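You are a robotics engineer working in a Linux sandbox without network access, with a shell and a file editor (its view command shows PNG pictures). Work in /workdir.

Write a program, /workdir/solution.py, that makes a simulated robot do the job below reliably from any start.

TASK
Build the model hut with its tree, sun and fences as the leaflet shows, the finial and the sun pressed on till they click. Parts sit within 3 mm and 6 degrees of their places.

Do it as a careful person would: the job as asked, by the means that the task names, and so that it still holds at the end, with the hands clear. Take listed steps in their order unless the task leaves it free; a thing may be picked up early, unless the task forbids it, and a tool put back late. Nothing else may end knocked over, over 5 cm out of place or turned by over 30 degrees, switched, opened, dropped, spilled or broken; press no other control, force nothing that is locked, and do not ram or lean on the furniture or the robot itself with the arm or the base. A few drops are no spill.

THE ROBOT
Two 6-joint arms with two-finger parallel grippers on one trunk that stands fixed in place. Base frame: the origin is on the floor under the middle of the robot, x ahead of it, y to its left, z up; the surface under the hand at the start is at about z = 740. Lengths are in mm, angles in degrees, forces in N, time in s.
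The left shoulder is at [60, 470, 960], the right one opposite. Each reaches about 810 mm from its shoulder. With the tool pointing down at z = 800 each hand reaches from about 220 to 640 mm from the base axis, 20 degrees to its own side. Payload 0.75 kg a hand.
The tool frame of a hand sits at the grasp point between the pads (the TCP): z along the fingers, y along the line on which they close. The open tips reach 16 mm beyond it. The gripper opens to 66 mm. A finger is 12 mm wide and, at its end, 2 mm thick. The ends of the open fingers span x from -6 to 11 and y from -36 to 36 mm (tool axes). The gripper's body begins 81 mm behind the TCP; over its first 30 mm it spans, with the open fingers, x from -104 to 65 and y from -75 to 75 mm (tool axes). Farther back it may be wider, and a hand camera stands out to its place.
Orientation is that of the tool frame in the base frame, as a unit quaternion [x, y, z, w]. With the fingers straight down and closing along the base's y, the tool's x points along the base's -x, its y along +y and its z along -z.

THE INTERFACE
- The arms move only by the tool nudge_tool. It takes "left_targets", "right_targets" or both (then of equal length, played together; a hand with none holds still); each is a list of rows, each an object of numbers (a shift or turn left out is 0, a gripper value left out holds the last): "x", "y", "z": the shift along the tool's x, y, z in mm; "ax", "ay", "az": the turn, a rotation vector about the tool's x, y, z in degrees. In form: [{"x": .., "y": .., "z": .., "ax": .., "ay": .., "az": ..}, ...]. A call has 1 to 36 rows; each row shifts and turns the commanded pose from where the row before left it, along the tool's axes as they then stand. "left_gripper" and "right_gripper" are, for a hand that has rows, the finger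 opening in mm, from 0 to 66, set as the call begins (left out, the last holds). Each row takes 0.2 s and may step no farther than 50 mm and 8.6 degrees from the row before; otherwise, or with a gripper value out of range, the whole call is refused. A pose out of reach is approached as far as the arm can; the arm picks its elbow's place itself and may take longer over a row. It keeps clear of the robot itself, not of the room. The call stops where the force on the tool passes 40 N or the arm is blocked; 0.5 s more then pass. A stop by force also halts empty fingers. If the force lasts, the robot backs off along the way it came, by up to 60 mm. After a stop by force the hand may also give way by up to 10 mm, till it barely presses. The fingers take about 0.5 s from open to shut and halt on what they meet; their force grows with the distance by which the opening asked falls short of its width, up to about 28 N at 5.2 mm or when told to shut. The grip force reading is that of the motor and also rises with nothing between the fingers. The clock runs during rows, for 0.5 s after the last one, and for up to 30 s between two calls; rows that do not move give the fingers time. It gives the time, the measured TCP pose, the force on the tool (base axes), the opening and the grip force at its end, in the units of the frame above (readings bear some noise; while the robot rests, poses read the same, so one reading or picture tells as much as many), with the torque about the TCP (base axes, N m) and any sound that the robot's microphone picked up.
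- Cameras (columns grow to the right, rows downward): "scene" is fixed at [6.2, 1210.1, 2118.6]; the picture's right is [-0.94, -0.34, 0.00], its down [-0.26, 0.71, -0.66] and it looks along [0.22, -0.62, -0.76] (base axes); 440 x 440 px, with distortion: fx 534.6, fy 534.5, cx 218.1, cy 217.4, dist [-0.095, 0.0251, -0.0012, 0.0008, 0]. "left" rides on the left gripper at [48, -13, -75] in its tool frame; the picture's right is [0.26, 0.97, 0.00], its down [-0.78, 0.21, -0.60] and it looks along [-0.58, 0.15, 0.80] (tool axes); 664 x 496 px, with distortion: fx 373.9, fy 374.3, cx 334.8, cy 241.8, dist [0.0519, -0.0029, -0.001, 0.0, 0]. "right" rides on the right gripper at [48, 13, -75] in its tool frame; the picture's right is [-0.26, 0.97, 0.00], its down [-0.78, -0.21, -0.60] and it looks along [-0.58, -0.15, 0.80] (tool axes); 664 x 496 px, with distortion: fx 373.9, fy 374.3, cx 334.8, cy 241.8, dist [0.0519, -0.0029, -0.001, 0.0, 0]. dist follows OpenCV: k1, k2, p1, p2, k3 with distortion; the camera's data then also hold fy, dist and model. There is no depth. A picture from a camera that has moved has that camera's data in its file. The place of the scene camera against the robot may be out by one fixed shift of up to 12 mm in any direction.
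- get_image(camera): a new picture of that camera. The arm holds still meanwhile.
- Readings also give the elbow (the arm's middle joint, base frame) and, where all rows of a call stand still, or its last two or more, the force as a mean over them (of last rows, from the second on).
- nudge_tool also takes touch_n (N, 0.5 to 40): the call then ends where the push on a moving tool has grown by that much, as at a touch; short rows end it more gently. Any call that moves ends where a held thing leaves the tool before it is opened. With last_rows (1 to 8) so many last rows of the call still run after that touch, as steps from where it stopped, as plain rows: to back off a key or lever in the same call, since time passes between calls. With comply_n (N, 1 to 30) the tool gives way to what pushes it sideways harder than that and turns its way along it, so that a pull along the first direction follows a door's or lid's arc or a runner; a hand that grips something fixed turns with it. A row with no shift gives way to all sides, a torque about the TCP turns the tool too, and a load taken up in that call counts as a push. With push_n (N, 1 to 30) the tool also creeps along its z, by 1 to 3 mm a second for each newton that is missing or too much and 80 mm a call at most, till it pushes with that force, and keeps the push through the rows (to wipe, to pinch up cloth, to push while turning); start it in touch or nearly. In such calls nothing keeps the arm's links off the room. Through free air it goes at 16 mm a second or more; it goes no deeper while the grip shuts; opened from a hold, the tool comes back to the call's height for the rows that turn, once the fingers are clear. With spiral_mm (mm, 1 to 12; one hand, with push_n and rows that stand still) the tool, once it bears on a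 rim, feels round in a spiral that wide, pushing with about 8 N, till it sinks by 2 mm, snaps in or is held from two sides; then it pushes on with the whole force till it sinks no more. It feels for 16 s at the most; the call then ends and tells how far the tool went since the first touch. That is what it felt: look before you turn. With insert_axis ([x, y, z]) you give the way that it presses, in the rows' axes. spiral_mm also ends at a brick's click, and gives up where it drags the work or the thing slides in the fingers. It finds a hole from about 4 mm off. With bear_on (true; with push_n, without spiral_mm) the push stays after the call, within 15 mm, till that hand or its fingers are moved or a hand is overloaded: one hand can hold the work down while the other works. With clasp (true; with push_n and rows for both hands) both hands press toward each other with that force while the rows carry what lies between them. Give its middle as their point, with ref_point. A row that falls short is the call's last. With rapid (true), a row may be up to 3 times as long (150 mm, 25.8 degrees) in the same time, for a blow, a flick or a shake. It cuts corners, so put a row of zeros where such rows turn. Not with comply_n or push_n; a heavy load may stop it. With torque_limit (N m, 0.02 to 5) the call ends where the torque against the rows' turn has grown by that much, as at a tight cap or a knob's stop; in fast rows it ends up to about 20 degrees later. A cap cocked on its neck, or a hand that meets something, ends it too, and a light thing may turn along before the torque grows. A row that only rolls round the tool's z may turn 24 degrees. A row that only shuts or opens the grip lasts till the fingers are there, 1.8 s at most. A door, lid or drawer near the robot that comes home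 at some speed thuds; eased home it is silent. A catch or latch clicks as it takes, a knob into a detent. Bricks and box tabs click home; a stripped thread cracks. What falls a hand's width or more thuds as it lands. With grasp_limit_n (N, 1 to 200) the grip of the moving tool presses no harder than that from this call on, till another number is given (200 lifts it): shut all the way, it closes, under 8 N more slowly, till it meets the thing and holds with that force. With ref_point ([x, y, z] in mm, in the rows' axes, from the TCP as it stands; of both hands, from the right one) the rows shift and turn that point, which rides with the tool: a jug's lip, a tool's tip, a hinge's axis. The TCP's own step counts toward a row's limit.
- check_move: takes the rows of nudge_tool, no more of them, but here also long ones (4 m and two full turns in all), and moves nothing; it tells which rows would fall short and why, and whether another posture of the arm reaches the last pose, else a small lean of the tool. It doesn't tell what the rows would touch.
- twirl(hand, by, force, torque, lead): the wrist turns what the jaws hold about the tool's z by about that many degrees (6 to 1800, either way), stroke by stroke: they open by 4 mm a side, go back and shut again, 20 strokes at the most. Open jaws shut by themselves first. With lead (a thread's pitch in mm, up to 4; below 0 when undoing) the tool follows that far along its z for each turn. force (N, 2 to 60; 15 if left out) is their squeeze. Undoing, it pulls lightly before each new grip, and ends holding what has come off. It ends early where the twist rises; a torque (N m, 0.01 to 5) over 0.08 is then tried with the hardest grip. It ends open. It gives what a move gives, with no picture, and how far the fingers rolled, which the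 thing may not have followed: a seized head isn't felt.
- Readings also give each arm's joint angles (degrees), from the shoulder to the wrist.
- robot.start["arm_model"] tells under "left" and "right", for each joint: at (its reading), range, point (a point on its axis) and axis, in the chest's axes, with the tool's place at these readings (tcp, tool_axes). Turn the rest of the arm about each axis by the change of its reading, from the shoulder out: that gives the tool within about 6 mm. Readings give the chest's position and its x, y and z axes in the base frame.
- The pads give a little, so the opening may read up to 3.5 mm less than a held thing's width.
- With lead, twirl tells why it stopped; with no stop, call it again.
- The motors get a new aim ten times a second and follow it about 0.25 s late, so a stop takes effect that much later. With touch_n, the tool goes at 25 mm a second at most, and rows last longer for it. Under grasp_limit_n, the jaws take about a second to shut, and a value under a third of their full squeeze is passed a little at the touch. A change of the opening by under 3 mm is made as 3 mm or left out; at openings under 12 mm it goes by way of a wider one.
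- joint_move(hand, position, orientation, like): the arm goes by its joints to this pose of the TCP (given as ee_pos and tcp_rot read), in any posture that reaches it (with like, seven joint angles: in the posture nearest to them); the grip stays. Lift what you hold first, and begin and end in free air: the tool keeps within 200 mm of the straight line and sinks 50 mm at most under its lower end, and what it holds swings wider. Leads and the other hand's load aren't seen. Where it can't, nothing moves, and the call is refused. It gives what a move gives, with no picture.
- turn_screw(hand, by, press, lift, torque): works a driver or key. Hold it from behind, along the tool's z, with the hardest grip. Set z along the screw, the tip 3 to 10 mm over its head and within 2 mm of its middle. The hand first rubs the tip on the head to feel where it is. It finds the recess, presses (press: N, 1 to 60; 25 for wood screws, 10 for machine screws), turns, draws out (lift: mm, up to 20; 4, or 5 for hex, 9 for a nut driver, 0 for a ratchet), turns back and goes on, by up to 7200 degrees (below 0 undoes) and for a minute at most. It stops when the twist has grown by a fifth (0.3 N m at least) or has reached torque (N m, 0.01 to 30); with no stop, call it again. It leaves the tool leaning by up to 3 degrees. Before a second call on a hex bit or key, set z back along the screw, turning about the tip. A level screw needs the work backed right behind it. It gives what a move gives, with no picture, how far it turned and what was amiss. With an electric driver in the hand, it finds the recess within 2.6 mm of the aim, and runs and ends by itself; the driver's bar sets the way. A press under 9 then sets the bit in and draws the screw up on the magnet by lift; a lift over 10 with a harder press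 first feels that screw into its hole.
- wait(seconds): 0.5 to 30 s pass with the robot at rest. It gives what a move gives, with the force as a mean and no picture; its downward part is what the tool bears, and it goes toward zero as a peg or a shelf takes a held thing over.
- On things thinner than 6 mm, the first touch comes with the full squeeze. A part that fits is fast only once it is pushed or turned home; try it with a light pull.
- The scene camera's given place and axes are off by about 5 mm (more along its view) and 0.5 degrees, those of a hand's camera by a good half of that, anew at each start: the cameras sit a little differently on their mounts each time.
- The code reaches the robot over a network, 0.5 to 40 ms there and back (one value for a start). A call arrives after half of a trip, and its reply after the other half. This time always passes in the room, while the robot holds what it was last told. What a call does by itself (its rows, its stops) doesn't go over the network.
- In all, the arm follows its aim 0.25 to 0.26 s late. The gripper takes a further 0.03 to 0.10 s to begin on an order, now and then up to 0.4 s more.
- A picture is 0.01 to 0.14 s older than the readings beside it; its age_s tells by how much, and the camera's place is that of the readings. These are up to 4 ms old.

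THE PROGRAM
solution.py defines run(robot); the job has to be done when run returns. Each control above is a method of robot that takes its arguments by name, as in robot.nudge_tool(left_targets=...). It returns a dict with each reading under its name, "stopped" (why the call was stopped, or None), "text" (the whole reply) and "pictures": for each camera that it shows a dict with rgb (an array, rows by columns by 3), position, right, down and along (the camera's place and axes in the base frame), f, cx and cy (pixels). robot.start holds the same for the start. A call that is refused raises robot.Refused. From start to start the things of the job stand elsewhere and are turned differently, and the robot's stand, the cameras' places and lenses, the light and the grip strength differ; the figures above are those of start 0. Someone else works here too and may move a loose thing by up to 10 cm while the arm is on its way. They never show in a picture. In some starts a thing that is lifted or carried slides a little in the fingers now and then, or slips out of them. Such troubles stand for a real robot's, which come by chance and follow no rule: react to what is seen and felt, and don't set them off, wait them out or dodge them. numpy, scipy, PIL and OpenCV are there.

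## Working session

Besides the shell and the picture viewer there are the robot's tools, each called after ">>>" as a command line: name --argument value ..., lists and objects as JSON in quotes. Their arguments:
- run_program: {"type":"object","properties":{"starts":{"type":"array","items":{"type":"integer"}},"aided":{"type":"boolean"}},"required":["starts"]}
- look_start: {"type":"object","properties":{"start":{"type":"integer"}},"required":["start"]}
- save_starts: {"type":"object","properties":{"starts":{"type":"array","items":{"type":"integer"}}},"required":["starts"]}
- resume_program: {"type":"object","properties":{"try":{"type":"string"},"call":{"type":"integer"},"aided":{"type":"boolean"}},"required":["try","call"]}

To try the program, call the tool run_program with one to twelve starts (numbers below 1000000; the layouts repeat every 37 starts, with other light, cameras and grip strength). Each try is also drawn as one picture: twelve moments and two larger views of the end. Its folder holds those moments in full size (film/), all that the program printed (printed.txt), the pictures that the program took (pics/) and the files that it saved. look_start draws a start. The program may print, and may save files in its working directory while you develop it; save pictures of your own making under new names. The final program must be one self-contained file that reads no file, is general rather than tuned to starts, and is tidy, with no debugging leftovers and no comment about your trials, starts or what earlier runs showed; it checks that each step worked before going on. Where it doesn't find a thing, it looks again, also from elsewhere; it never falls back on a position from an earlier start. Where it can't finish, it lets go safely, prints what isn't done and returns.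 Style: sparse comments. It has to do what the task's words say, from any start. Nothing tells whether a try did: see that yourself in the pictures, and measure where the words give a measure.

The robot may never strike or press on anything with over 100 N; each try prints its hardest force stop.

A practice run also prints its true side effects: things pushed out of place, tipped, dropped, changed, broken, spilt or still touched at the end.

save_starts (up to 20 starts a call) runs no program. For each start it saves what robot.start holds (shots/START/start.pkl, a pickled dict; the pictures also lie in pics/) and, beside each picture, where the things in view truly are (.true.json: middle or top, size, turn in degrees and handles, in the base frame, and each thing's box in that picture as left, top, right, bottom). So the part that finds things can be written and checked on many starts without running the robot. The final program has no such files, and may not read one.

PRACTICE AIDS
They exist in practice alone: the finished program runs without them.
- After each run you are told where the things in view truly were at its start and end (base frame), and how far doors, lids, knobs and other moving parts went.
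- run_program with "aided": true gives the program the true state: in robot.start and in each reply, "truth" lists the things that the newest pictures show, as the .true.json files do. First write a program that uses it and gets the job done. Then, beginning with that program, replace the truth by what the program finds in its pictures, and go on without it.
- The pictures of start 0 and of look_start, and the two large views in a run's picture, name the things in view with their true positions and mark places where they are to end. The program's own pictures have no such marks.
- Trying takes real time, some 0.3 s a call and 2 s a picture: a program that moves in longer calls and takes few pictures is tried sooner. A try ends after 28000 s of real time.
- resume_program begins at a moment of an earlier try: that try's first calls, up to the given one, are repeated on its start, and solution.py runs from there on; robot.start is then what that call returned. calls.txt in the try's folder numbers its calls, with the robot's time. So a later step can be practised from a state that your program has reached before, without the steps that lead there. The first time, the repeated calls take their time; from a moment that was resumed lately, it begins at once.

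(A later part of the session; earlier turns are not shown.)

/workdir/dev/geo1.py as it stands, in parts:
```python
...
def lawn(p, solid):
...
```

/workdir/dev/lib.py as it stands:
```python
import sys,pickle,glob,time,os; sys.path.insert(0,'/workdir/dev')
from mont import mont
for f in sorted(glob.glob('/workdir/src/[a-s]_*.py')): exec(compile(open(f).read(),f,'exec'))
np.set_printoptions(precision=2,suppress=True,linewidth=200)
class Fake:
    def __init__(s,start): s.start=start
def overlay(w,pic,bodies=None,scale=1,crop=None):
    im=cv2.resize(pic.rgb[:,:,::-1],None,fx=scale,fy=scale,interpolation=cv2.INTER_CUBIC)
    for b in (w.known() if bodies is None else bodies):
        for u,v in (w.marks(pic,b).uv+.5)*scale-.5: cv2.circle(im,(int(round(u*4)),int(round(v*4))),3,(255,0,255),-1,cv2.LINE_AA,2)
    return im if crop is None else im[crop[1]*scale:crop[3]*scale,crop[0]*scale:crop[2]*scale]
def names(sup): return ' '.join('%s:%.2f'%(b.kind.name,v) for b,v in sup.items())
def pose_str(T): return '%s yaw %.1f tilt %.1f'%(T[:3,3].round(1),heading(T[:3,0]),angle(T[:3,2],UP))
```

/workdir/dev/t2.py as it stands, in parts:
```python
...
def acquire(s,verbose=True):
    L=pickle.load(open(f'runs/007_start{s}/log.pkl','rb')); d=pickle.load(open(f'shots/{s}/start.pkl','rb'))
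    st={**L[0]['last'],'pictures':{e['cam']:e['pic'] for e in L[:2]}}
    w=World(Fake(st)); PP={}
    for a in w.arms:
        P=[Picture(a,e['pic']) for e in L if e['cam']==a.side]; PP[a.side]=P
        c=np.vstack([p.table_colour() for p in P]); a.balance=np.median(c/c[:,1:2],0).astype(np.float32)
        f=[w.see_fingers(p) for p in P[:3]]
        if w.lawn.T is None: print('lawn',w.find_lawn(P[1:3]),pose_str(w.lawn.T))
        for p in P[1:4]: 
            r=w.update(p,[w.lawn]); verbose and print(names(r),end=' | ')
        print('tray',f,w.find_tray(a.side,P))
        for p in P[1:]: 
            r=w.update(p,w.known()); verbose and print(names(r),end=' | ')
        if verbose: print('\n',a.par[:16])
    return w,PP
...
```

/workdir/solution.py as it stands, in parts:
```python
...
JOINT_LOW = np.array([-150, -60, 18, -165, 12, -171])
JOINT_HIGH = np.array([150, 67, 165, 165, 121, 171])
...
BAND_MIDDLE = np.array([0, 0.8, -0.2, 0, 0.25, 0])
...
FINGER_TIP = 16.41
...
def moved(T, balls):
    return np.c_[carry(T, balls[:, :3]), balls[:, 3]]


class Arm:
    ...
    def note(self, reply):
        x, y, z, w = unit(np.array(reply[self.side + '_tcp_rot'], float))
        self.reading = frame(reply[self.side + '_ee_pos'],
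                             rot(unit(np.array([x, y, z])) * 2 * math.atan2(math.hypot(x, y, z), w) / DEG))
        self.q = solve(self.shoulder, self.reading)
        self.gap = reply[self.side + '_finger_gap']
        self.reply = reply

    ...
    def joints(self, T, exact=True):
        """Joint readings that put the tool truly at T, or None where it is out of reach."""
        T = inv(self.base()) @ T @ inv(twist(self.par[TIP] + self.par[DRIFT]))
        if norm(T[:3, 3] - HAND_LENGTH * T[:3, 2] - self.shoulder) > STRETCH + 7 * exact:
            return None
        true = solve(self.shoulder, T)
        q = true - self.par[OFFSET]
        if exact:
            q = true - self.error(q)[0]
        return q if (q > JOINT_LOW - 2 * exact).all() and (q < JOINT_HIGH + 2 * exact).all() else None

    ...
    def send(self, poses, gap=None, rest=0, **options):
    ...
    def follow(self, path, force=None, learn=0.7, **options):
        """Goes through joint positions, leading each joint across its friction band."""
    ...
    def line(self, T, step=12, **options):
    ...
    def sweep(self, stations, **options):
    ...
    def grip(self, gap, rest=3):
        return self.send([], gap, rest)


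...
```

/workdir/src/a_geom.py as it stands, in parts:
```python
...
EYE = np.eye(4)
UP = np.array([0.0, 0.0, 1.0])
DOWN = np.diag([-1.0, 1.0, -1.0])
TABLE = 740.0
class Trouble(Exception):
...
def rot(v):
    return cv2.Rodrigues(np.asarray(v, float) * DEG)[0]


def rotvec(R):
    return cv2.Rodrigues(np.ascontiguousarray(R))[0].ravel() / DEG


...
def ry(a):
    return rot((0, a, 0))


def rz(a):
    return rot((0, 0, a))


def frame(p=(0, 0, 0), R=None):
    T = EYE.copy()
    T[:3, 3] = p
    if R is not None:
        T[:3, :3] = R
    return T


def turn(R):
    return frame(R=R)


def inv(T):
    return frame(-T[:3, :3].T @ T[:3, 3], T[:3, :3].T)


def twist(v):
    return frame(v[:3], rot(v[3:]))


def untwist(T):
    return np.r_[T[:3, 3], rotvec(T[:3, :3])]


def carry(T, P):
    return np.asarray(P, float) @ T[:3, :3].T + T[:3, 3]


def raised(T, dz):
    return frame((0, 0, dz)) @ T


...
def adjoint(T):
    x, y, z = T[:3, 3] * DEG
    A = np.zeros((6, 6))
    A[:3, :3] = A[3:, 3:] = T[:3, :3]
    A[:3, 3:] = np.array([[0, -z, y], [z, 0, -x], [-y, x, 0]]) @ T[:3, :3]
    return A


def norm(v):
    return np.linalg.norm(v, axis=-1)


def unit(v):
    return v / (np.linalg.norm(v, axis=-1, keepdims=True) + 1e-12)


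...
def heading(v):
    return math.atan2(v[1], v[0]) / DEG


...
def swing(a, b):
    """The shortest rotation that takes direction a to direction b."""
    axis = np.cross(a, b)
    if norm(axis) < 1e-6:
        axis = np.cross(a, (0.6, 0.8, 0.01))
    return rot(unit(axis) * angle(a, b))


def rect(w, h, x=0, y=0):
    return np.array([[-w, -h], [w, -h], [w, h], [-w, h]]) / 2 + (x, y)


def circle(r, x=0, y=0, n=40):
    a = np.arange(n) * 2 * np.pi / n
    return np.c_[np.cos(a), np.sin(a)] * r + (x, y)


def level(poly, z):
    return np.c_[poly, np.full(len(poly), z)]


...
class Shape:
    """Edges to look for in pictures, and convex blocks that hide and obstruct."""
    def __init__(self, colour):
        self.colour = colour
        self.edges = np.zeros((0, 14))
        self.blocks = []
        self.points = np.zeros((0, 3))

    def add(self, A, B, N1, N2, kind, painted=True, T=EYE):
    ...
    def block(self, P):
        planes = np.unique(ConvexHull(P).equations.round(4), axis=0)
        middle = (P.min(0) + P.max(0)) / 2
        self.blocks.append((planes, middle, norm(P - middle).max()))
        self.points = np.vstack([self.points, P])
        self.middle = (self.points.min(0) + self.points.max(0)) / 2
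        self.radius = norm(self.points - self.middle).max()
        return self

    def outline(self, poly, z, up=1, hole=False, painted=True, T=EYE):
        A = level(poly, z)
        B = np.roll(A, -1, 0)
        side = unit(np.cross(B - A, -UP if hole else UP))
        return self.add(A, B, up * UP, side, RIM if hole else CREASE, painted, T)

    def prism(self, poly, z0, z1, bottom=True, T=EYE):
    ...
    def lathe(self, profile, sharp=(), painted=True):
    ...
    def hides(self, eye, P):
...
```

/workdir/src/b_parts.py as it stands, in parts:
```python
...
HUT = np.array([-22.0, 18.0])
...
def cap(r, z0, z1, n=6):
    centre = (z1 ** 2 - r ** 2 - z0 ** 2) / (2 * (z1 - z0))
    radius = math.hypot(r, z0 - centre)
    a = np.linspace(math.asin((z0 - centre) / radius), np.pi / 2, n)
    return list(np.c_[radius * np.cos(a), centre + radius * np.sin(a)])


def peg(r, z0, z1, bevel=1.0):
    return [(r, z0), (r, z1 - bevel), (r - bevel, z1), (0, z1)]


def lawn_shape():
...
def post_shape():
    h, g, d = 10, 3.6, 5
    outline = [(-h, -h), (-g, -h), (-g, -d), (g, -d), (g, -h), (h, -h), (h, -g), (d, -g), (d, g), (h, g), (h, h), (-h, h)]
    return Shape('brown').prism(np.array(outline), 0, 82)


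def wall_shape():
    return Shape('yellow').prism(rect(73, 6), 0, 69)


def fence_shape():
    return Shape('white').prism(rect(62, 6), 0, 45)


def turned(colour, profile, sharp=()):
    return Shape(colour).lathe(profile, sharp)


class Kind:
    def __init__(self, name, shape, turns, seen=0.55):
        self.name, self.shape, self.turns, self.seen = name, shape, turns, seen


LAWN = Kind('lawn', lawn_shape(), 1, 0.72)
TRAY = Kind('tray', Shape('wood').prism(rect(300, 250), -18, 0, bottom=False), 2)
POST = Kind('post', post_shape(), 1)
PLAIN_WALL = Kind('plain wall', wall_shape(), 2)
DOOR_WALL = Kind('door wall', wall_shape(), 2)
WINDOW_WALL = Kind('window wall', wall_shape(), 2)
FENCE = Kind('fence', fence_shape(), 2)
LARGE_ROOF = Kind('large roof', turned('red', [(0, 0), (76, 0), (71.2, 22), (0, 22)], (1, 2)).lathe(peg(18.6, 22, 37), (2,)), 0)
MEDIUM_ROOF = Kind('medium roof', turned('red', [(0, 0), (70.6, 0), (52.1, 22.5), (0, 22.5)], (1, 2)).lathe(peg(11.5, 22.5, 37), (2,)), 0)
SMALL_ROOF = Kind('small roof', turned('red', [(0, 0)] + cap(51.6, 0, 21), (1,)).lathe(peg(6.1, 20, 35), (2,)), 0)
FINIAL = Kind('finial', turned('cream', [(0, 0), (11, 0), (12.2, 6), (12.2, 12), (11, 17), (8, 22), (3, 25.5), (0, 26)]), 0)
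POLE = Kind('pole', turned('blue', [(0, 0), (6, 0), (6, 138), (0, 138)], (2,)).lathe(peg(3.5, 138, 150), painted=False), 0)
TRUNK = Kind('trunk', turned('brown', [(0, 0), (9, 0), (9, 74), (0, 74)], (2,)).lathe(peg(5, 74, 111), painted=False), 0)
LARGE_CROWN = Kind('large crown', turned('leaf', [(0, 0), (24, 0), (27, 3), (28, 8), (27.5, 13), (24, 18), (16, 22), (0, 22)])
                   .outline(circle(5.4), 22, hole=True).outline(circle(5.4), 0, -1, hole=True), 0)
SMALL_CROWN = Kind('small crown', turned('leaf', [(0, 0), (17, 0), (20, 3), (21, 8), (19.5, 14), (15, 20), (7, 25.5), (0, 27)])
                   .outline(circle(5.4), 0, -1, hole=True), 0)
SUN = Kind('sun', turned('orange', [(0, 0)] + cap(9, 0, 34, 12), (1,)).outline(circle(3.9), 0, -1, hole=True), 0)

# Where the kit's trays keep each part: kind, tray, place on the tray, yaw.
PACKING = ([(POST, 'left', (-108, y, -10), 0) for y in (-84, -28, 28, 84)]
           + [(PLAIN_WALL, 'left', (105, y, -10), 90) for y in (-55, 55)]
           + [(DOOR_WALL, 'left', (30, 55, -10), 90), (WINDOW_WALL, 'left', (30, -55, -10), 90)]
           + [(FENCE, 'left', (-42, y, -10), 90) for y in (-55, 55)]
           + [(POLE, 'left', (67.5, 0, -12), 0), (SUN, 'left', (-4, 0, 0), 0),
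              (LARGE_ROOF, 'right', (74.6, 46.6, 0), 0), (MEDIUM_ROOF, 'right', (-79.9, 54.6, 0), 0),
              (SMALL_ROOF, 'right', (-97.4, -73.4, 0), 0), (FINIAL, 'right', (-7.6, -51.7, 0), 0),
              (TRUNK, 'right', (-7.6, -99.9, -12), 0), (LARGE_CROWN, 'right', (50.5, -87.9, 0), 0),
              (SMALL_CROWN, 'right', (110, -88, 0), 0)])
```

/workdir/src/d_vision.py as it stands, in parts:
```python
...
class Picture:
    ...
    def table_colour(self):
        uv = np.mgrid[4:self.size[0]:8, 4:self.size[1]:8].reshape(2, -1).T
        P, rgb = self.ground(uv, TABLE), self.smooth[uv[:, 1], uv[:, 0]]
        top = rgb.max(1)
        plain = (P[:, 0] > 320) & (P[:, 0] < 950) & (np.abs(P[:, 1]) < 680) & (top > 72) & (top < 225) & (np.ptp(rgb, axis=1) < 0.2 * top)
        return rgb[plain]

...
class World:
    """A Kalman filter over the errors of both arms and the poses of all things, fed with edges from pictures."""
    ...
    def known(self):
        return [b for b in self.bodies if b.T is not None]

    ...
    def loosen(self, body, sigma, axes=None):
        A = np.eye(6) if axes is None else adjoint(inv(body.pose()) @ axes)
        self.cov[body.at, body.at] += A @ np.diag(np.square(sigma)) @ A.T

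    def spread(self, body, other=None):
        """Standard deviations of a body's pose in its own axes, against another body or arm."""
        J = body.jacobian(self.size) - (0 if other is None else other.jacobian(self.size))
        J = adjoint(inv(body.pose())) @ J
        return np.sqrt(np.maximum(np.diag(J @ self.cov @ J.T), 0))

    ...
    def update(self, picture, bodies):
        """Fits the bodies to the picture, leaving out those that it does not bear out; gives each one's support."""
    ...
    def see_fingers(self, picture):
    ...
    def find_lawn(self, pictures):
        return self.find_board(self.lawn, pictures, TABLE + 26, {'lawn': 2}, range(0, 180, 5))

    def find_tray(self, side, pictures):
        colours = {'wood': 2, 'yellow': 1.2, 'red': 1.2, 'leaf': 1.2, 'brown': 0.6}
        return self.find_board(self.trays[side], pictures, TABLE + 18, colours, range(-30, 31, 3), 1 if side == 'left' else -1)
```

View /workdir/v/a.png

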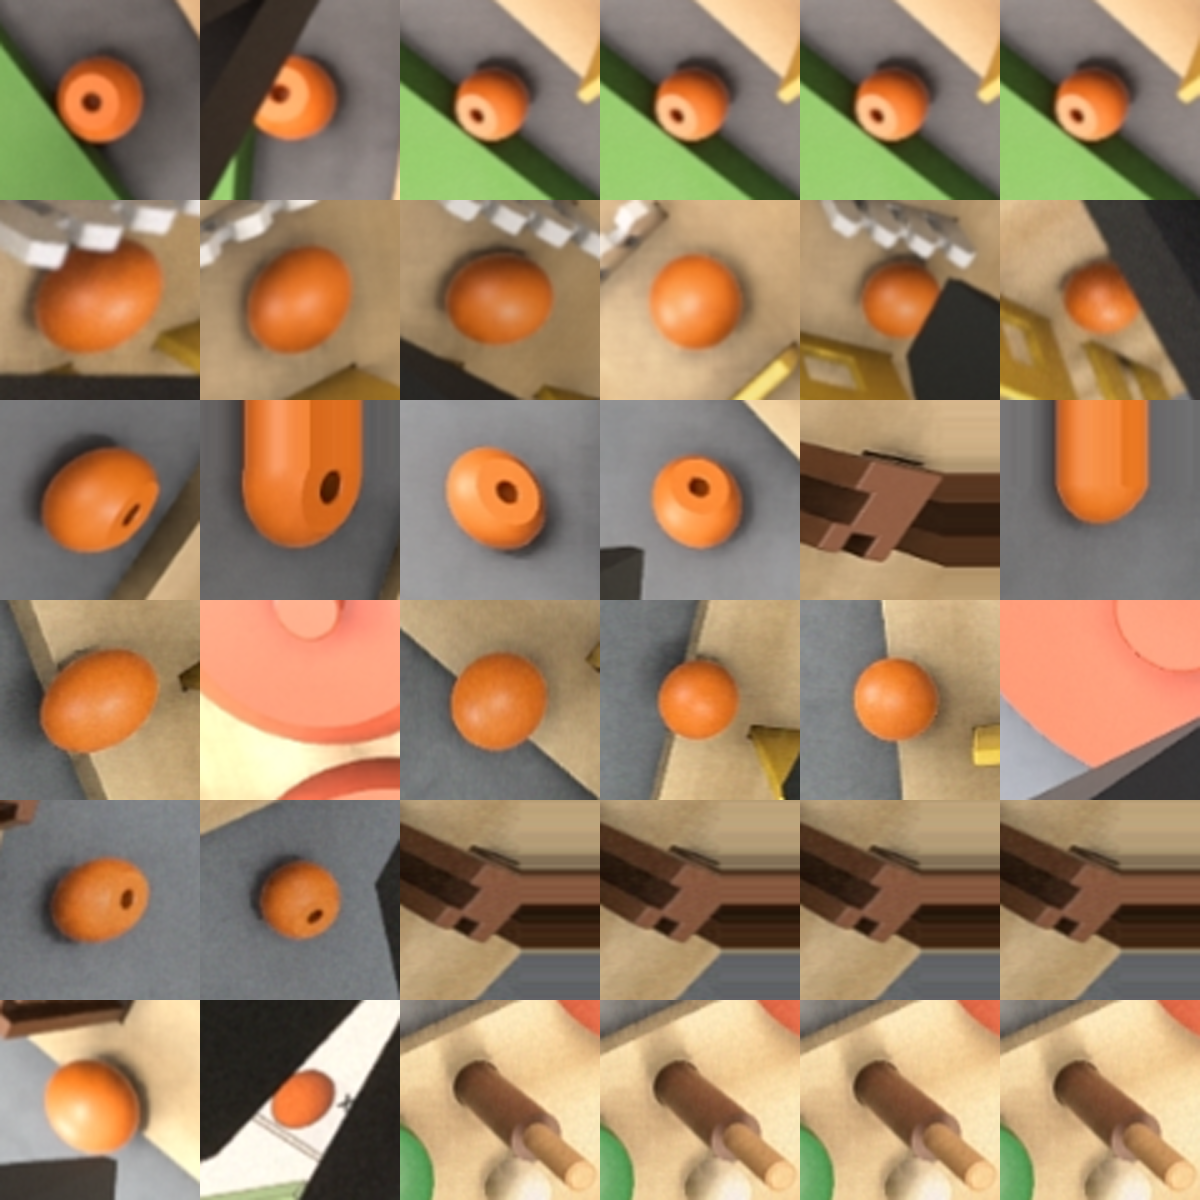

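```bash
cd /workdir && python - <<'E'
import re
p='src/b_parts.py'; s=open(p).read()
a=s.index('class Kind:'); b=s.index('# Where the kit')
s=s[:a]+'''class Kind:
    """turns: how many ways round it looks the same (0 for all); holds: height, direction and width of each grip;
    depth: how far it travels into its seat; seen: the support that a picture must give it."""

    def __init__(self, name, shape, turns, holds=(), depth=0, seen=0.55):
        self.name, self.shape, self.turns, self.holds, self.depth, self.seen = name, shape, turns, holds, depth, seen
        self.spins = [turn(rz(a)) for a in range(0, 360, 360 // turns if turns else 15)]


WALL_HOLDS = [(52, 0, 6), (60, 0, 6)]
LAWN = Kind('lawn', lawn_shape(), 1, seen=0.72)
TRAY = Kind('tray', Shape('wood').prism(rect(300, 250), -18, 0, bottom=False), 2)
POST = Kind('post', post_shape(), 1, [(z, a, 20) for z in (50, 62, 72) for a in (0, 90, 180, 270)], 10)
PLAIN_WALL = Kind('plain wall', wall_shape(), 2, WALL_HOLDS, 72)
DOOR_WALL = Kind('door wall', wall_shape(), 2, WALL_HOLDS[1:], 72)
WINDOW_WALL = Kind('window wall', wall_shape(), 2, WALL_HOLDS[1:], 72)
FENCE = Kind('fence', fence_shape(), 2, [(30, 0, 6)], 10)
LARGE_ROOF = Kind('large roof', turned('red', [(0, 0), (76, 0), (71.2, 22), (0, 22)], (1, 2)).lathe(peg(18.6, 22, 37), (2,)),
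                  0, [(34.5, 0, 37)], 8)
MEDIUM_ROOF = Kind('medium roof', turned('red', [(0, 0), (70.6, 0), (52.1, 22.5), (0, 22.5)], (1, 2)).lathe(peg(11.5, 22.5, 37), (2,)),
                   0, [(35, 0, 23)], 15)
SMALL_ROOF = Kind('small roof', turned('red', [(0, 0)] + cap(51.6, 0, 21), (1,)).lathe(peg(6.1, 20, 35), (2,)), 0, [(33, 0, 12)], 15)
FINIAL = Kind('finial', turned('cream', [(0, 0), (11, 0), (12.2, 6), (12.2, 12), (11, 17), (8, 22), (3, 25.5), (0, 26)]),
              0, [(13, 0, 24)], 14)
POLE = Kind('pole', turned('blue', [(0, 0), (6, 0), (6, 138), (0, 138)], (2,)).lathe(peg(3.5, 138, 150), painted=False),
            0, [(95, 0, 12), (120, 0, 12)], 12)
TRUNK = Kind('trunk', turned('brown', [(0, 0), (9, 0), (9, 74), (0, 74)], (2,)).lathe(peg(5, 74, 111), painted=False),
             0, [(55, 0, 18), (65, 0, 18)], 12)
LARGE_CROWN = Kind('large crown', turned('leaf', [(0, 0), (24, 0), (27, 3), (28, 8), (27.5, 13), (24, 18), (16, 22), (0, 22)])
                   .outline(circle(5.4), 22, hole=True).outline(circle(5.4), 0, -1, hole=True), 0, [(13, 0, 56)], 37)
SMALL_CROWN = Kind('small crown', turned('leaf', [(0, 0), (17, 0), (20, 3), (21, 8), (19.5, 14), (15, 20), (7, 25.5), (0, 27)])
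                   .outline(circle(5.4), 0, -1, hole=True), 0, [(13, 0, 42)], 15)
SUN = Kind('sun', turned('orange', [(0, 0)] + cap(11, 0, 32.2, 12), (1,)).outline(circle(3.9), 0, -1, hole=True), 0, [(14.2, 0, 36)], 12)

'''+s[b:]
open(p,'w').write(s)

p='src/a_geom.py'; s=open(p).read()
s=s.replace('''        self.radius = norm(self.points - self.middle).max()
        return self
''','''        self.radius = norm(self.points - self.middle).max()
        grid = np.stack(np.meshgrid(*[np.linspace(a, b, int((b - a) / 14) + 2) for a, b in zip(P.min(0), P.max(0))]), -1).reshape(-1, 3)
        inside = (grid @ planes[:, :3].T + planes[:, 3]).max(1) < 0.1
        self.cloud = np.vstack([self.cloud, level(np.vstack([np.unique(P.round(1), axis=0), grid[inside]]), 0)])
        return self
''').replace('''        self.points = np.zeros((0, 3))
''','''        self.points, self.cloud = np.zeros((0, 3)), np.zeros((0, 4))
''')
open(p,'w').write(s)
E
cat > src/e_plan.py <<'E'
# ---------------------------------------------------------------- planning

PAD = np.array([2.5, 0, 7.0])
LIFT = np.array([0, -1, 0, 0, 1.0, 0])
ROBOT_STAND = Shape('black').block(np.vstack([level(rect(500, 1400, -40), z) for z in (0, 900)]))


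class Obstacles:
    """All that one arm has to keep clear of."""

    def __init__(self, world, arm, ignore=(), moved_to=None):
        things = [(b.shape, (moved_to or {}).get(b, b.pose())) for b in world.known() if b not in ignore]
        things.append((ROBOT_STAND, EYE))
        if world.leaflet:
            things.append(world.leaflet)
        self.things = [(shape, inv(T)) for shape, T in things]
        self.spheres = np.array([(*carry(T, shape.middle), shape.radius) for shape, T in things])
        self.other = arm.other.balls()[::3] + (0, 0, 0, 25)

    def gap(self, balls, within=25):
        least = min(within, (balls[:, 2] - balls[:, 3]).min() - TABLE)
        low, high = (balls[:, :3] - balls[:, 3:]).min(0), (balls[:, :3] + balls[:, 3:]).max(0)

        def near(spheres):
            return norm(spheres[:, :3] - np.clip(spheres[:, :3], low, high)) - spheres[:, 3] < least

        for k in np.flatnonzero(near(self.spheres)):
            shape, back = self.things[k]
            least = shape.distance(moved(back, balls), least)
        other = self.other[near(self.other)]
        if len(other):
            least = min(least, (norm(balls[:, None, :3] - other[:, :3]) - balls[:, 3:] - other[:, 3]).min())
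        return least


def strain(arm, T):
    """How awkward a tool pose is for the arm; infinite where it is out of reach."""
    q = arm.joints(T, exact=False)
    if q is None:
        return np.inf
    room = np.minimum(q - JOINT_LOW, JOINT_HIGH - q)
    return (np.square(np.maximum(0, 1 - room / (20, 15, 30, 40, 22, 25))) @ (3, 3, 3, 2, 3, 3)
            + (q[3] / 120) ** 2 + (q[5] / 300) ** 2)


def route(world, arm, goal, gap):
    """Joint stations that take the arm and its load to the goal, higher and higher until the way is free."""
    obstacles = Obstacles(world, arm, [arm.held])
    load = moved(arm.held.T, arm.held.shape.cloud) if arm.held else np.zeros((0, 4))

    def balls(q):
        return np.vstack([arm.balls(q, gap), moved(arm.pose(q), load)])

    ends = [(B[:, :3], obstacles.gap(B)) for B in (balls(arm.q), balls(goal))]

    def free(a, b):
        steps = int(norm(balls(a) - balls(b)).max() / 14) + 2
        for q in np.linspace(a, b, steps + 1)[1:]:
            B = balls(q)
            need = min(22, *(room - 1.5 + 0.2 * norm(B[:, :3] - P).min() for P, room in ends))
            if obstacles.gap(B) < need:
                return False
        return True

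    for first, last in ((0, 0), (0, 6), (6, 0), (6, 6), (0, 13), (13, 0), (13, 13), (22, 22), (32, 32)):
        stations = [np.clip(q + up * LIFT, JOINT_LOW, JOINT_HIGH) for q, up in ((arm.q, first), (goal, last)) if up] + [goal]
        if all(free(a, b) for a, b in itertools.pairwise([arm.q] + stations)):
            return stations
    raise Trouble('no free way')


def viewpoint(world, arm, target, distance, wish, ignore=()):
    """Joints that aim the camera at a point; wish gives the cost of each direction to look from."""
    gaze = unit(np.array([-0.52, 0.14 * arm.sign, 0.84]))
    shapes = [(b.shape, inv(b.pose())) for b in world.known() if b not in ignore and b is not arm.held]
    around = target + 10 * np.array([(0, 0, 0), (1, 0, 0), (-1, 0, 0), (0, 1, 0), (0, -1, 0)])
    options = []
    for steep, count in ((90, 1), (72, 6), (55, 12), (40, 12), (25, 12)):
        for bearing in np.arange(count) * 360 / count:
            way = rz(bearing) @ ry(-steep)[:, 0]
            cost, eye = wish(way), target + distance * way
            if cost > 20:
                continue
            cost += 4 * np.any([shape.hides(carry(back, eye), carry(back, around)) for shape, back in shapes] or [[0]], 0).mean()
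            for roll in range(0, 360, 30):
                R = rot(way * roll) @ swing(gaze, -way)
                if R[2, 2] < -0.15:
                    T = frame(eye - R @ arm.mount[:3, 3], R)
                    options.append((cost + 0.5 * strain(arm, T) + norm(rotvec(arm.reading[:3, :3].T @ R)) / 300, T))
    obstacles = Obstacles(world, arm, [arm.held])
    for cost, T in sorted(options, key=lambda o: o[0])[:60]:
        q = arm.joints(T) if cost < 50 else None
        if q is not None and obstacles.gap(arm.balls(q, 66)) > 22 and T[2, 3] > TABLE + 85:
            return q
    return None


def backwards(T):
    """The way up that keeps the open fingers beside what lies between them."""
    return unit(UP - T[2, 1] * T[:3, 1])


class Grasp:
    """A tool pose in a part's frame, with the spins of the part that suit taking and placing it."""

    def __init__(self, tool, width, cost):
        self.tool, self.width, self.cost = tool, width, cost
        self.arm = self.start = self.end = self.open_start = self.open_end = None


def grasps(kind):
    for rank, (height, direction, width) in enumerate(kind.holds):
        for lean in range(-170, 181, 10):
            tool = frame((0, 0, height), rz(direction) @ ry(-lean) @ DOWN) @ frame(-PAD)
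            yield Grasp(tool, width, (height - kind.holds[0][0]) / 30 + ((lean - 5) / (35 if lean > 0 else 22)) ** 2 * (abs(lean) < 70)
                        + 6 * (abs(lean) >= 70))


def clear_height(shape, pose, T):
    """How far the tool at T must go back to have its tips above the shape."""
    return max(15, carry(pose, shape.points)[:, 2].max() - carry(T, (2.5, 0, FINGER_TIP))[2] + 14)


def hand_room(obstacles, arm, T, width, rise):
    """The best opening at T and on the way up from it, and what its lack of room costs."""
    ways = [arm.joints(frame(backwards(T) * h) @ T) for h in (0, 0.3 * rise, 0.65 * rise, rise)]
    best = (np.inf, None)
    if all(q is not None for q in ways):
        for spare in (16, 10, 6):
            opening, room = min(66, width + spare), 7
            for q in ways:
                room = obstacles.gap(arm.balls(q, opening) - (0, 0, -1.5, 0), room)
                if room < 1.2:
                    break
            else:
                best = min(best, (3 / room + 3 / spare, opening))
                if room > 3:
                    break
    return best


def plan_move(world, part, goal, depth, arms=None):
    """The grasp that best takes a part from where it is to the goal pose, or None."""
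    kind, start, options = part.kind, part.pose(), []
    for arm in arms or world.arms:
        for grasp in grasps(kind):
            ends = []
            for pose, rise in ((start, 45), (goal, depth + 20)):
                tools = [(pose @ spin @ grasp.tool, spin) for spin in kind.spins]
                costs = [(max(strain(arm, T), strain(arm, raised(T, rise))) + 6 * T[2, 1] ** 2, spin)
                         for T, spin in tools if T[2, 2] < -0.42 and abs(T[2, 1]) < 0.75]
                ends.append(sorted((c for c in costs if c[0] < np.inf), key=lambda c: c[0]))
                if not ends[-1]:
                    break
            else:
                options.append((grasp.cost + ends[0][0][0] + ends[1][0][0], arm, grasp, ends))
    rooms = {arm: (Obstacles(world, arm), Obstacles(world, arm, moved_to={part: goal})) for arm in world.arms}
    best = None
    for bound, arm, grasp, ends in sorted(options, key=lambda o: o[0]):
        if best and bound + 1.4 > best.cost:
            break
        chosen = []
        for obstacles, pose, spins in zip(rooms[arm], (start, goal), ends):
            choice = (np.inf,)
            for cost, spin in spins:
                if cost + 0.7 < choice[0]:
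                    T = pose @ spin @ grasp.tool
                    tight, opening = hand_room(obstacles, arm, T, grasp.width, clear_height(part.shape, pose, T))
                    choice = min(choice, (cost + tight, spin, opening), key=lambda c: c[0])
            if choice[0] == np.inf:
                break
            chosen.append(choice)
        else:
            grasp.cost += chosen[0][0] + chosen[1][0]
            grasp.arm, (_, grasp.start, grasp.open_start), (_, grasp.end, grasp.open_end) = arm, *chosen
            if best is None or grasp.cost < best.cost:
                best = grasp
    return best
E
cat > src/f_look.py <<'E'
# ---------------------------------------------------------------- looking

POCKET = np.array([0.3, 0.3, 0.15, 0.4, 0.4, 1.0])
LOOSE = np.array([2.5, 2.5, 0.2, 0.3, 0.3, 0])


class Surveyor:
    """Moves the cameras about and keeps the world up to date."""

    def __init__(self, robot):
        self.robot, self.world = robot, World(robot)
        self.arms, self.lawn = self.world.arms, self.world.lawn

    def picture(self, arm):
        return Picture(arm, self.robot.get_image(camera=arm.side)['pictures'][arm.side])

    def see(self, arm, bodies=()):
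        world = self.world
        self.last = self.picture(arm)
        return world.update(self.last, list(dict.fromkeys([self.lawn, *world.trays.values(), *bodies])))

    def travel(self, arm, q, gap=None):
        if q is None:
            raise Trouble('out of reach')
        if not arm.sweep(route(self.world, arm, q, max(gap or 0, arm.gap)), gap=gap, rest=1):
            raise Trouble('stopped on the way')

    def park(self, arm):
        q = arm.joints(frame((300, 470 * arm.sign, 1060), DOWN))
        if norm(q - arm.q) > 8:
            self.travel(arm, q)

    def survey(self):
        world, pictures = self.world, {}
        self.park(self.arms[1])
        for arm in self.arms:
            self.park(arm.other)
            taken = pictures[arm] = [Picture(arm, self.robot.start['pictures'][arm.side])]
            for y, distance, tilt, roll in SURVEY[arm.side]:
                target = np.array([470, y, TABLE + 20])
                R = rz(heading(target - arm.shoulder)) @ ry(-tilt) @ DOWN @ rz(roll)
                gaze = unit(np.array([-0.5, 0.135 * arm.sign, 0.86]))
                q = arm.joints(frame(target - R @ (distance * gaze + arm.mount[:3, 3]), R))
                if q is not None:
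                    self.travel(arm, q, 66)
                    taken.append(self.picture(arm))
            greys = np.vstack([p.table_colour() for p in taken])
            arm.balance = np.median(greys / greys[:, 1:2], 0).astype(np.float32)
            for picture in taken[:3]:
                world.see_fingers(picture)
            if self.lawn.T is None and not world.find_lawn(taken[1:4]):
                raise Trouble('the lawn is not in sight')
            for picture in taken[1:4]:
                world.update(picture, [self.lawn])
            if not world.find_tray(arm.side, taken):
                raise Trouble('a tray is not in sight')
            for picture in taken[1:]:
                world.update(picture, [self.lawn, *world.trays.values()])
            for part, (kind, side, at, yaw) in zip(world.parts, PACKING):
                if side == arm.side:
                    tray = world.trays[side]
                    world.put(part, tray.pose() @ frame(at, rz(yaw)), POCKET if at[2] else LOOSE, tray)
        return pictures


SURVEY = {'left': [(70, 430, -5, 0), (70, 380, 0, -45), (240, 380, -20, 30), (400, 400, -25, 0), (400, 380, -15, 60), (560, 380, -20, -40)],
          'right': [(70, 400, 10, 0), (70, 340, 25, 45), (-100, 380, -10, -30), (-270, 400, -25, 0), (-270, 380, -15, -60), (-430, 380, -20, 40)]}
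E
cat > src/g_hand.py <<'E'
# ---------------------------------------------------------------- handling

IN_HAND = np.array([1.2, 0.5, 1.2, 1.2, 3.0, 1.2])
SLIDE = np.array([0.5, 0.1, 0.5, 0.3, 1.2, 0.3])


class Handler(Surveyor):
    """Takes parts and sets them down."""

    def settle(self, arm, T, within=0.6, tries=3, **options):
        for _ in range(tries):
            if not arm.line(T, rest=1, **options):
                return False
            if norm(arm.pose()[:3, 3] - T[:3, 3]) < within:
                break
        return True

    def respin(self, part, spin):
        part.T = part.T @ spin
        A = np.eye(self.world.size)
        A[part.at, part.at] = adjoint(inv(spin))
        self.world.cov = A @ self.world.cov @ A.T

    def take(self, part, grasp):
        arm, world = grasp.arm, self.world
        self.park(arm.other)
        self.respin(part, grasp.start)
        T = part.pose() @ grasp.tool
        rise = clear_height(part.shape, part.pose(), T)
        self.travel(arm, arm.joints(frame(backwards(T) * rise) @ T), grasp.open_start)
        if self.see(arm, [part]).get(part, 0) < part.kind.seen:
            raise Trouble('the %s is not where it was' % part.kind.name)
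        T = part.pose() @ grasp.tool
        arm.line(frame(backwards(T) * (rise - 6)) @ T)
        arm.line(frame(backwards(T) * 3) @ T, step=8)
        self.settle(arm, T, 1.0, 2)
        hold = inv(arm.pose()) @ part.pose()
        arm.grip(0, 5)
        if abs(arm.gap - grasp.width + 1.5) > 4:
            raise Trouble('the grip missed the %s' % part.kind.name)
        site = carry(grasp.tool, PAD)
        if part.kind.turns:
            hold = hold @ frame(site) @ turn(swing(hold[1, :3], grasp.tool[:3, 1]).T) @ frame(-site)
        hold[1, 3] -= carry(hold, site)[1]
        world.put(part, arm.pose() @ hold, IN_HAND, arm, arm.pose() @ frame(PAD))
        arm.held = part
        arm.line(raised(arm.pose(), 14), step=5)
        arm.line(raised(arm.pose(), 26), rest=1)
        return self.see(arm, [part]).get(part, 0)

    def let_go(self, arm, opening, rise):
        arm.grip(opening, 4)
        arm.held = None
        T = arm.pose()
        arm.line(frame(backwards(T) * rise) @ T, step=7, rest=1)
E
cat > src/z_debug.py <<'E'
import pickle, time, os
np.set_printoptions(precision=2, suppress=True, linewidth=220)
LOG = open('log.txt', 'w', buffering=1); T0 = time.time(); COUNT = [0, 0]
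def log(*a): print('%4d %4.0f' % (COUNT[1], time.time() - T0), *a, file=LOG)
def dump(w):
    ix = lambda p: None if p is None else ('a', w.arms.index(p)) if isinstance(p, Arm) else ('b', w.bodies.index(p))
    return dict(arms=[{k: (ix(v) if k == 'held' else {a: b for a, b in v.items() if a != 'pictures'} if k == 'reply' else v.copy() if hasattr(v, 'copy') else v) for k, v in vars(a).items() if k not in ('robot', 'other')} for a in w.arms],
                bodies=[(ix(b.parent), b.T, b.placed) for b in w.bodies], cov=w.cov.copy(), leaflet=w.leaflet and w.leaflet[1])
def undump(w, d):
    ix = lambda p: None if p is None else (w.arms if p[0] == 'a' else w.bodies)[p[1]]
    for a, v in zip(w.arms, d['arms']): vars(a).update(v); a.held = ix(v['held']); a.par = a.par.copy()
    for b, (p, T, placed) in zip(w.bodies, d['bodies']): b.parent, b.T, b.placed = ix(p), T, placed
    w.cov = d['cov'].copy()
    if d['leaflet'] is not None: w.leaflet = (LEAFLET, d['leaflet'])
class Counting:
    def __init__(s, robot): s.r, s.start, s.Refused = robot, robot.start, robot.Refused
    def __getattr__(s, name):
        def call(**k):
            r = getattr(s.r, name)(**k); COUNT[1] += 1
            if name != 'get_image' and (r.get('stopped') or 'out of reach' in r['text'] or 'click' in r['text'] or 'thud' in r['text'] or 'push_n' in k):
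                log('REPLY', r.get('stopped'), [l for l in r['text'].split('\n') if not l.startswith(('left_', 'right_', 'chest', 't:'))])
            return r
        return call
os.makedirs('dbg', exist_ok=True)
_picture = Surveyor.picture
def picture(self, arm):
    data = self.robot.get_image(camera=arm.side)['pictures'][arm.side]; COUNT[0] += 1
    p = Picture(arm, data); p.n = COUNT[0]
    d = dump(self.world); d['cov'] = d['cov'].astype(np.float32)
    pickle.dump(dict(side=arm.side, data=data, state=d), open('dbg/%03d.pkl' % p.n, 'wb'))
    return p
Surveyor.picture = picture
_see = Surveyor.see
def see(self, arm, bodies=(), *a, **k):
    r = _see(self, arm, bodies, *a, **k); p = self.last
    log('pic', p.n, arm.side, ' '.join('%s:%.2f' % (b.kind.name, v) for b, v in r.items()))
    pickle.dump([(b.pose() if b.T is not None else None) for b in self.world.bodies] + [p.pose(), arm.eye()], open('dbg/%03d.fit' % p.n, 'wb'))
    return r
Surveyor.see = see
def checkpoint(self, name):
    pickle.dump(dump(self.world), open('dbg/%s.state' % name, 'wb')); log('CHECKPOINT', name, 'call', COUNT[1])
def resume(self, path):
    undump(self.world, pickle.load(open(path, 'rb')))
    for a in self.arms: a.note(self.robot.start)
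E
cat > src/t_ins.py <<'E'
def run(robot):
    h = Handler(Counting(robot)); w = h.world
    h.survey(); checkpoint(h, 'survey')
    for b in w.parts:
        if b.kind in (SUN, SMALL_CROWN): b.T = None
    rng = np.random.default_rng(1)
    for n, (at, yaw) in enumerate((((-42, 42), 0), ((42, 42), -90), ((-42, -42), 90), ((42, -42), 180))):
        part = w.parts[n]; seat = frame((*(HUT + at), -10), rz(yaw)); goal = lambda: w.lawn.pose() @ seat
        t = time.time(); g = plan_move(w, part, goal(), 10); arm = g.arm
        log('plan', time.time() - t, g.cost, g.tool[:3, 3], rotvec(DOWN.T @ g.tool[:3, :3]), g.open_start, g.open_end)
        log('take', h.take(part, g), arm.gap, untwist(g.tool @ part.T))
        tool = lambda dz, off=(0, 0, 0, 0, 0, 0): goal() @ frame((0, 0, 10 + dz)) @ twist(np.array(off, float)) @ inv(part.T)
        err = lambda: untwist(inv(goal() @ frame((0, 0, 10))) @ part.pose())
        h.travel(arm, arm.joints(tool(25)))
        w.loosen(part, SLIDE, arm.pose() @ frame(PAD)); h.see(arm, [part]); log(err(), untwist(g.tool @ part.T), w.spread(part, w.lawn))
        h.settle(arm, tool(4), 1, 2); h.see(arm, [part]); log(err(), untwist(g.tool @ part.T), w.spread(part, w.lawn))
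        checkpoint(h, 'post%d' % n)
        for k in range(5):
            mode = ['plain', 'spiral', 'corner', 'corner', 'plain'][k]
            off = np.r_[rng.normal(0, 0.6, 2) * (mode != 'plain'), 0, 0, 0, 0]
            if mode == 'plain':
                arm.line(tool(1.5), rest=1); a = err(); arm.line(tool(-3), step=1.5, rest=1); log(mode, a, err())
            elif mode == 'spiral':
                arm.line(tool(1.0, off * 2), rest=1); a = err()
                arm.send([], rest=2, push_n=8, spiral_mm=3, insert_axis=list(map(float, -arm.pose()[2, :3])))
                arm.command = arm.reading; log(mode, a, err())
            else:
                d = np.array([1, 1, 0]); tl = np.r_[0, 0, 0, -4.5, 4.5, 0]; o = np.r_[d, 0, 0, 0]
                arm.line(tool(3.5, off + tl - 1.5 * o), rest=1); a = err()
                arm.line(tool(-1.5, off + tl - 1.5 * o), step=1.7, rest=1); b = err()
                arm.line(tool(-1.5, off + tl + 1.5 * o), step=1.2, rest=1); c = err()
                arm.follow([arm.joints(tool(-2.5, off + tl * s + 1.5 * o)) for s in (0.75, 0.5, 0.25, 0, -0.2)], rest=1, learn=0); log(mode, off[:2], a, b, c, err())
            arm.band_middle = np.clip(arm.band_middle, BAND_MIDDLE - .5, BAND_MIDDLE + .5)
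            w.loosen(part, SLIDE, arm.pose() @ frame(PAD)); w.loosen(w.lawn, FLAT * 0.2); h.see(arm, [part]); e = err(); log('  seen', e, untwist(g.tool @ part.T))
            if k < 4:
                arm.line(raised(arm.pose(), 7 - e[2]), step=3); h.settle(arm, tool(4), 1, 2)
        if e[2] > -1.5:
            arm.send([], rest=2, push_n=8, spiral_mm=3, insert_axis=list(map(float, -arm.pose()[2, :3]))); arm.command = arm.reading
        arm.line(tool(-10.5), step=2, rest=1); log('home', err())
        w.put(part, goal(), POCKET, w.lawn); h.let_go(arm, g.open_end, 45); h.see(arm, [part]); log('rest', untwist(inv(goal()) @ part.pose()))
        checkpoint(h, 'placed%d' % n)
E
cat > dev/b.sh <<'E'
#!/bin/sh
cd /workdir; cat src/[a-s]_*.py src/z_debug.py src/$1 > solution.py; python -m py_compile solution.py && echo built
E
chmod +x dev/b.sh; dev/b.sh t_ins.py
cat > dev/t3.py <<'E'
from lib import *
from t2 import acquire
for s in (5,8):
    w,PP=acquire(s,False)
    for part,(kind,side,at,yaw) in zip(w.parts,PACKING):
        w.put(part,w.trays[side].pose()@frame(at,rz(yaw)),POCKET,w.trays[side])
    for n, (at, yaw) in enumerate((((-42, 42), 0), ((42, 42), -90), ((-42, -42), 90), ((42, -42), 180))):
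        t=time.time(); goal=w.lawn.pose()@frame((*(HUT + at), -10), rz(yaw)); g=plan_move(w,w.parts[n],goal,10)
        if g is None: print('none',time.time()-t); continue
        print(time.time()-t,g.cost,g.tool[:3,3],rotvec(DOWN.T @ g.tool[:3, :3]), g.open_start, g.open_end)
        t=time.time(); print(route(w,g.arm,g.arm.joints(raised(goal@g.tool,35)),30),time.time()-t)
    t=time.time(); print(viewpoint(w,w.arms[0],w.parts[0].pose()[:3,3],200,lambda d:1-d[2]),time.time()-t)
E
python dev/t3.py
```

```text
built
lawn True [548.1  67.2 766. ] yaw -94.4 tilt 0.0
tray [np.True_, np.True_, np.True_] True
tray [np.True_, np.True_, np.True_] True
0.12582826614379883 2.09543377174661 [-0.   -1.33 57.31] [-23.51 -23.51 -87.75] 36 36
[array([-59.6 ,   2.28,  76.54,  -0.01, 101.84, -59.48]), array([-36.91,  50.12,  57.09,  24.46,  52.39, -41.44])] 0.0565180778503418
none 0.14384746551513672
0.12235593795776367 1.3626566272785083 [ 1.25  0.   57.33] [  0. -10.   0.] 36 36
[array([-37.93,  39.23,  61.69,   8.82,  73.83, -33.97]), array([-37.93,  45.23,  61.69,   8.82,  67.83, -33.97])] 0.03864336013793945
0.1276092529296875 1.8891912626076102 [ 0.    0.04 57.43] [ 15.69 -15.69  89.  ] 36 36
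[array([-59.6 , -13.72,  76.54,  -0.01, 117.84, -59.48]), array([-46.86,  31.31,  48.18,  17.89,  89.68, -45.36]), array([-46.86,  53.31,  48.18,  17.89,  67.68, -45.36])] 0.16211724281311035
[-10.35  10.19 123.56 -26.    55.79 -10.73] 0.1850430965423584
lawn True [425.9 -12.8 766. ] yaw 79.3 tilt 0.0
tray [np.True_, np.True_, np.True_] True
tray [np.True_, np.True_, np.True_] True
0.2627737522125244 2.7505362801788893 [ 4.74  0.   55.72] [ 0. 20.  0.] 36 36Traceback (most recent call last):
  File "/workdir/dev/t3.py", line 11, in <module>
    t=time.time(); print(route(w,g.arm,g.arm.joints(raised(goal@g.tool,35)),30),time.time()-t)
                         ~~~~~^^^^^^^^^^^^^^^^^^^^^^^^^^^^^^^^^^^^^^^^^^^^^^^^^
  File "/workdir/src/e_plan.py", line 69, in route
    raise Trouble('no free way')
lib.Trouble: no free way
```

>>> run_program --starts '[0]'

```text
start 0: the program crashed; ended at 225 s after 125 calls; force stops 0; side effects: hut post2 is still touched; picture: runs/008_start0/film.png
truly, at the start (base frame, mm): model lawn middle [465.0, 174.0, 753.0], turned 0.0 degrees; grooved corner post middle [354.0, 531.0, 789.0], turned -90.0 degrees; grooved corner post middle [354.0, 475.0, 789.0], turned -90.0 degrees; grooved corner post middle [354.0, 419.0, 789.0], turned -90.0 degrees; grooved corner post middle [353.0, 363.0, 789.0], turned -90.0 degrees; door wall middle [492.0, 501.0, 783.0], turned -90.0 degrees; window wall middle [491.0, 391.0, 783.0], turned -90.0 degrees; plain wall middle [567.0, 500.0, 783.0], turned -90.0 degrees; plain wall middle [566.0, 390.0, 783.0], turned -90.0 degrees; picket fence middle [420.0, 502.0, 770.0], turned -90.0 degrees; picket fence middle [419.0, 392.0, 770.0], turned -90.0 degrees; large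 roof tier middle [532.0, -151.0, 772.0], turned -93.0 degrees; medium roof tier middle [379.0, -135.0, 776.0], turned -93.0 degrees; small roof tier middle [339.0, -323.0, 773.0], turned -145.0 degrees; tree trunk middle [443.0, -292.0, 801.0], turned -93.0 degrees; large tree crown middle [501.0, -284.0, 769.0], turned -93.0 degrees
truly, at the end (base frame, mm): model lawn middle [465.0, 174.0, 753.0], turned 0.0 degrees; grooved corner post middle [354.0, 531.0, 789.0], turned -90.0 degrees; grooved corner post middle [354.0, 475.0, 789.0], turned -90.0 degrees; grooved corner post middle [477.0, 236.0, 804.0], turned 179.0 degrees; grooved corner post middle [401.0, 234.0, 795.0], turned -91.0 degrees; door wall middle [492.0, 501.0, 783.0], turned -90.0 degrees; window wall middle [491.0, 391.0, 783.0], turned -90.0 degrees; plain wall middle [567.0, 500.0, 783.0], turned -90.0 degrees; plain wall middle [566.0, 390.0, 783.0], turned -90.0 degrees; picket fence middle [420.0, 502.0, 770.0], turned -90.0 degrees; picket fence middle [419.0, 392.0, 770.0], turned -90.0 degrees; large roof tier middle [532.0, -151.0, 772.0], turned -93.0 degrees; medium roof tier middle [379.0, -135.0, 776.0], turned -93.0 degrees; small roof tier middle [339.0, -323.0, 773.0], turned -145.0 degrees; tree trunk middle [443.0, -292.0, 801.0], turned -93.0 degrees; large tree crown middle [501.0, -284.0, 769.0], turned -93.0 degrees
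Traceback (most recent call last):
  File "solution.py", line 1270, in run
    log('take', h.take(part, g), arm.gap, untwist(g.tool @ part.T))
                ~~~~~~^^^^^^^^^
  File "solution.py", line 1190, in take
    self.travel(arm, arm.joints(frame(backwards(T) * rise) @ T), grasp.open_start)
    ~~~~~~~~~~~^^^^^^^^^^^^^^^^^^^^^^^^^^^^^^^^^^^^^^^^^^^^^^^^^^^^^^^^^^^^^^^^^^^
  File "solution.py", line 1118, in travel
    if not arm.sweep(route(self.world, arm, q, max(gap or 0, arm.gap)), gap=gap, rest=1):
                     ~~~~~^^^^^^^^^^^^^^^^^^^^^^^^^^^^^^^^^^^^^^^^^^^^
  File "solution.py", line 984, in route
    raise Trouble('no free way')
<run_path>.Trouble: no free way
```

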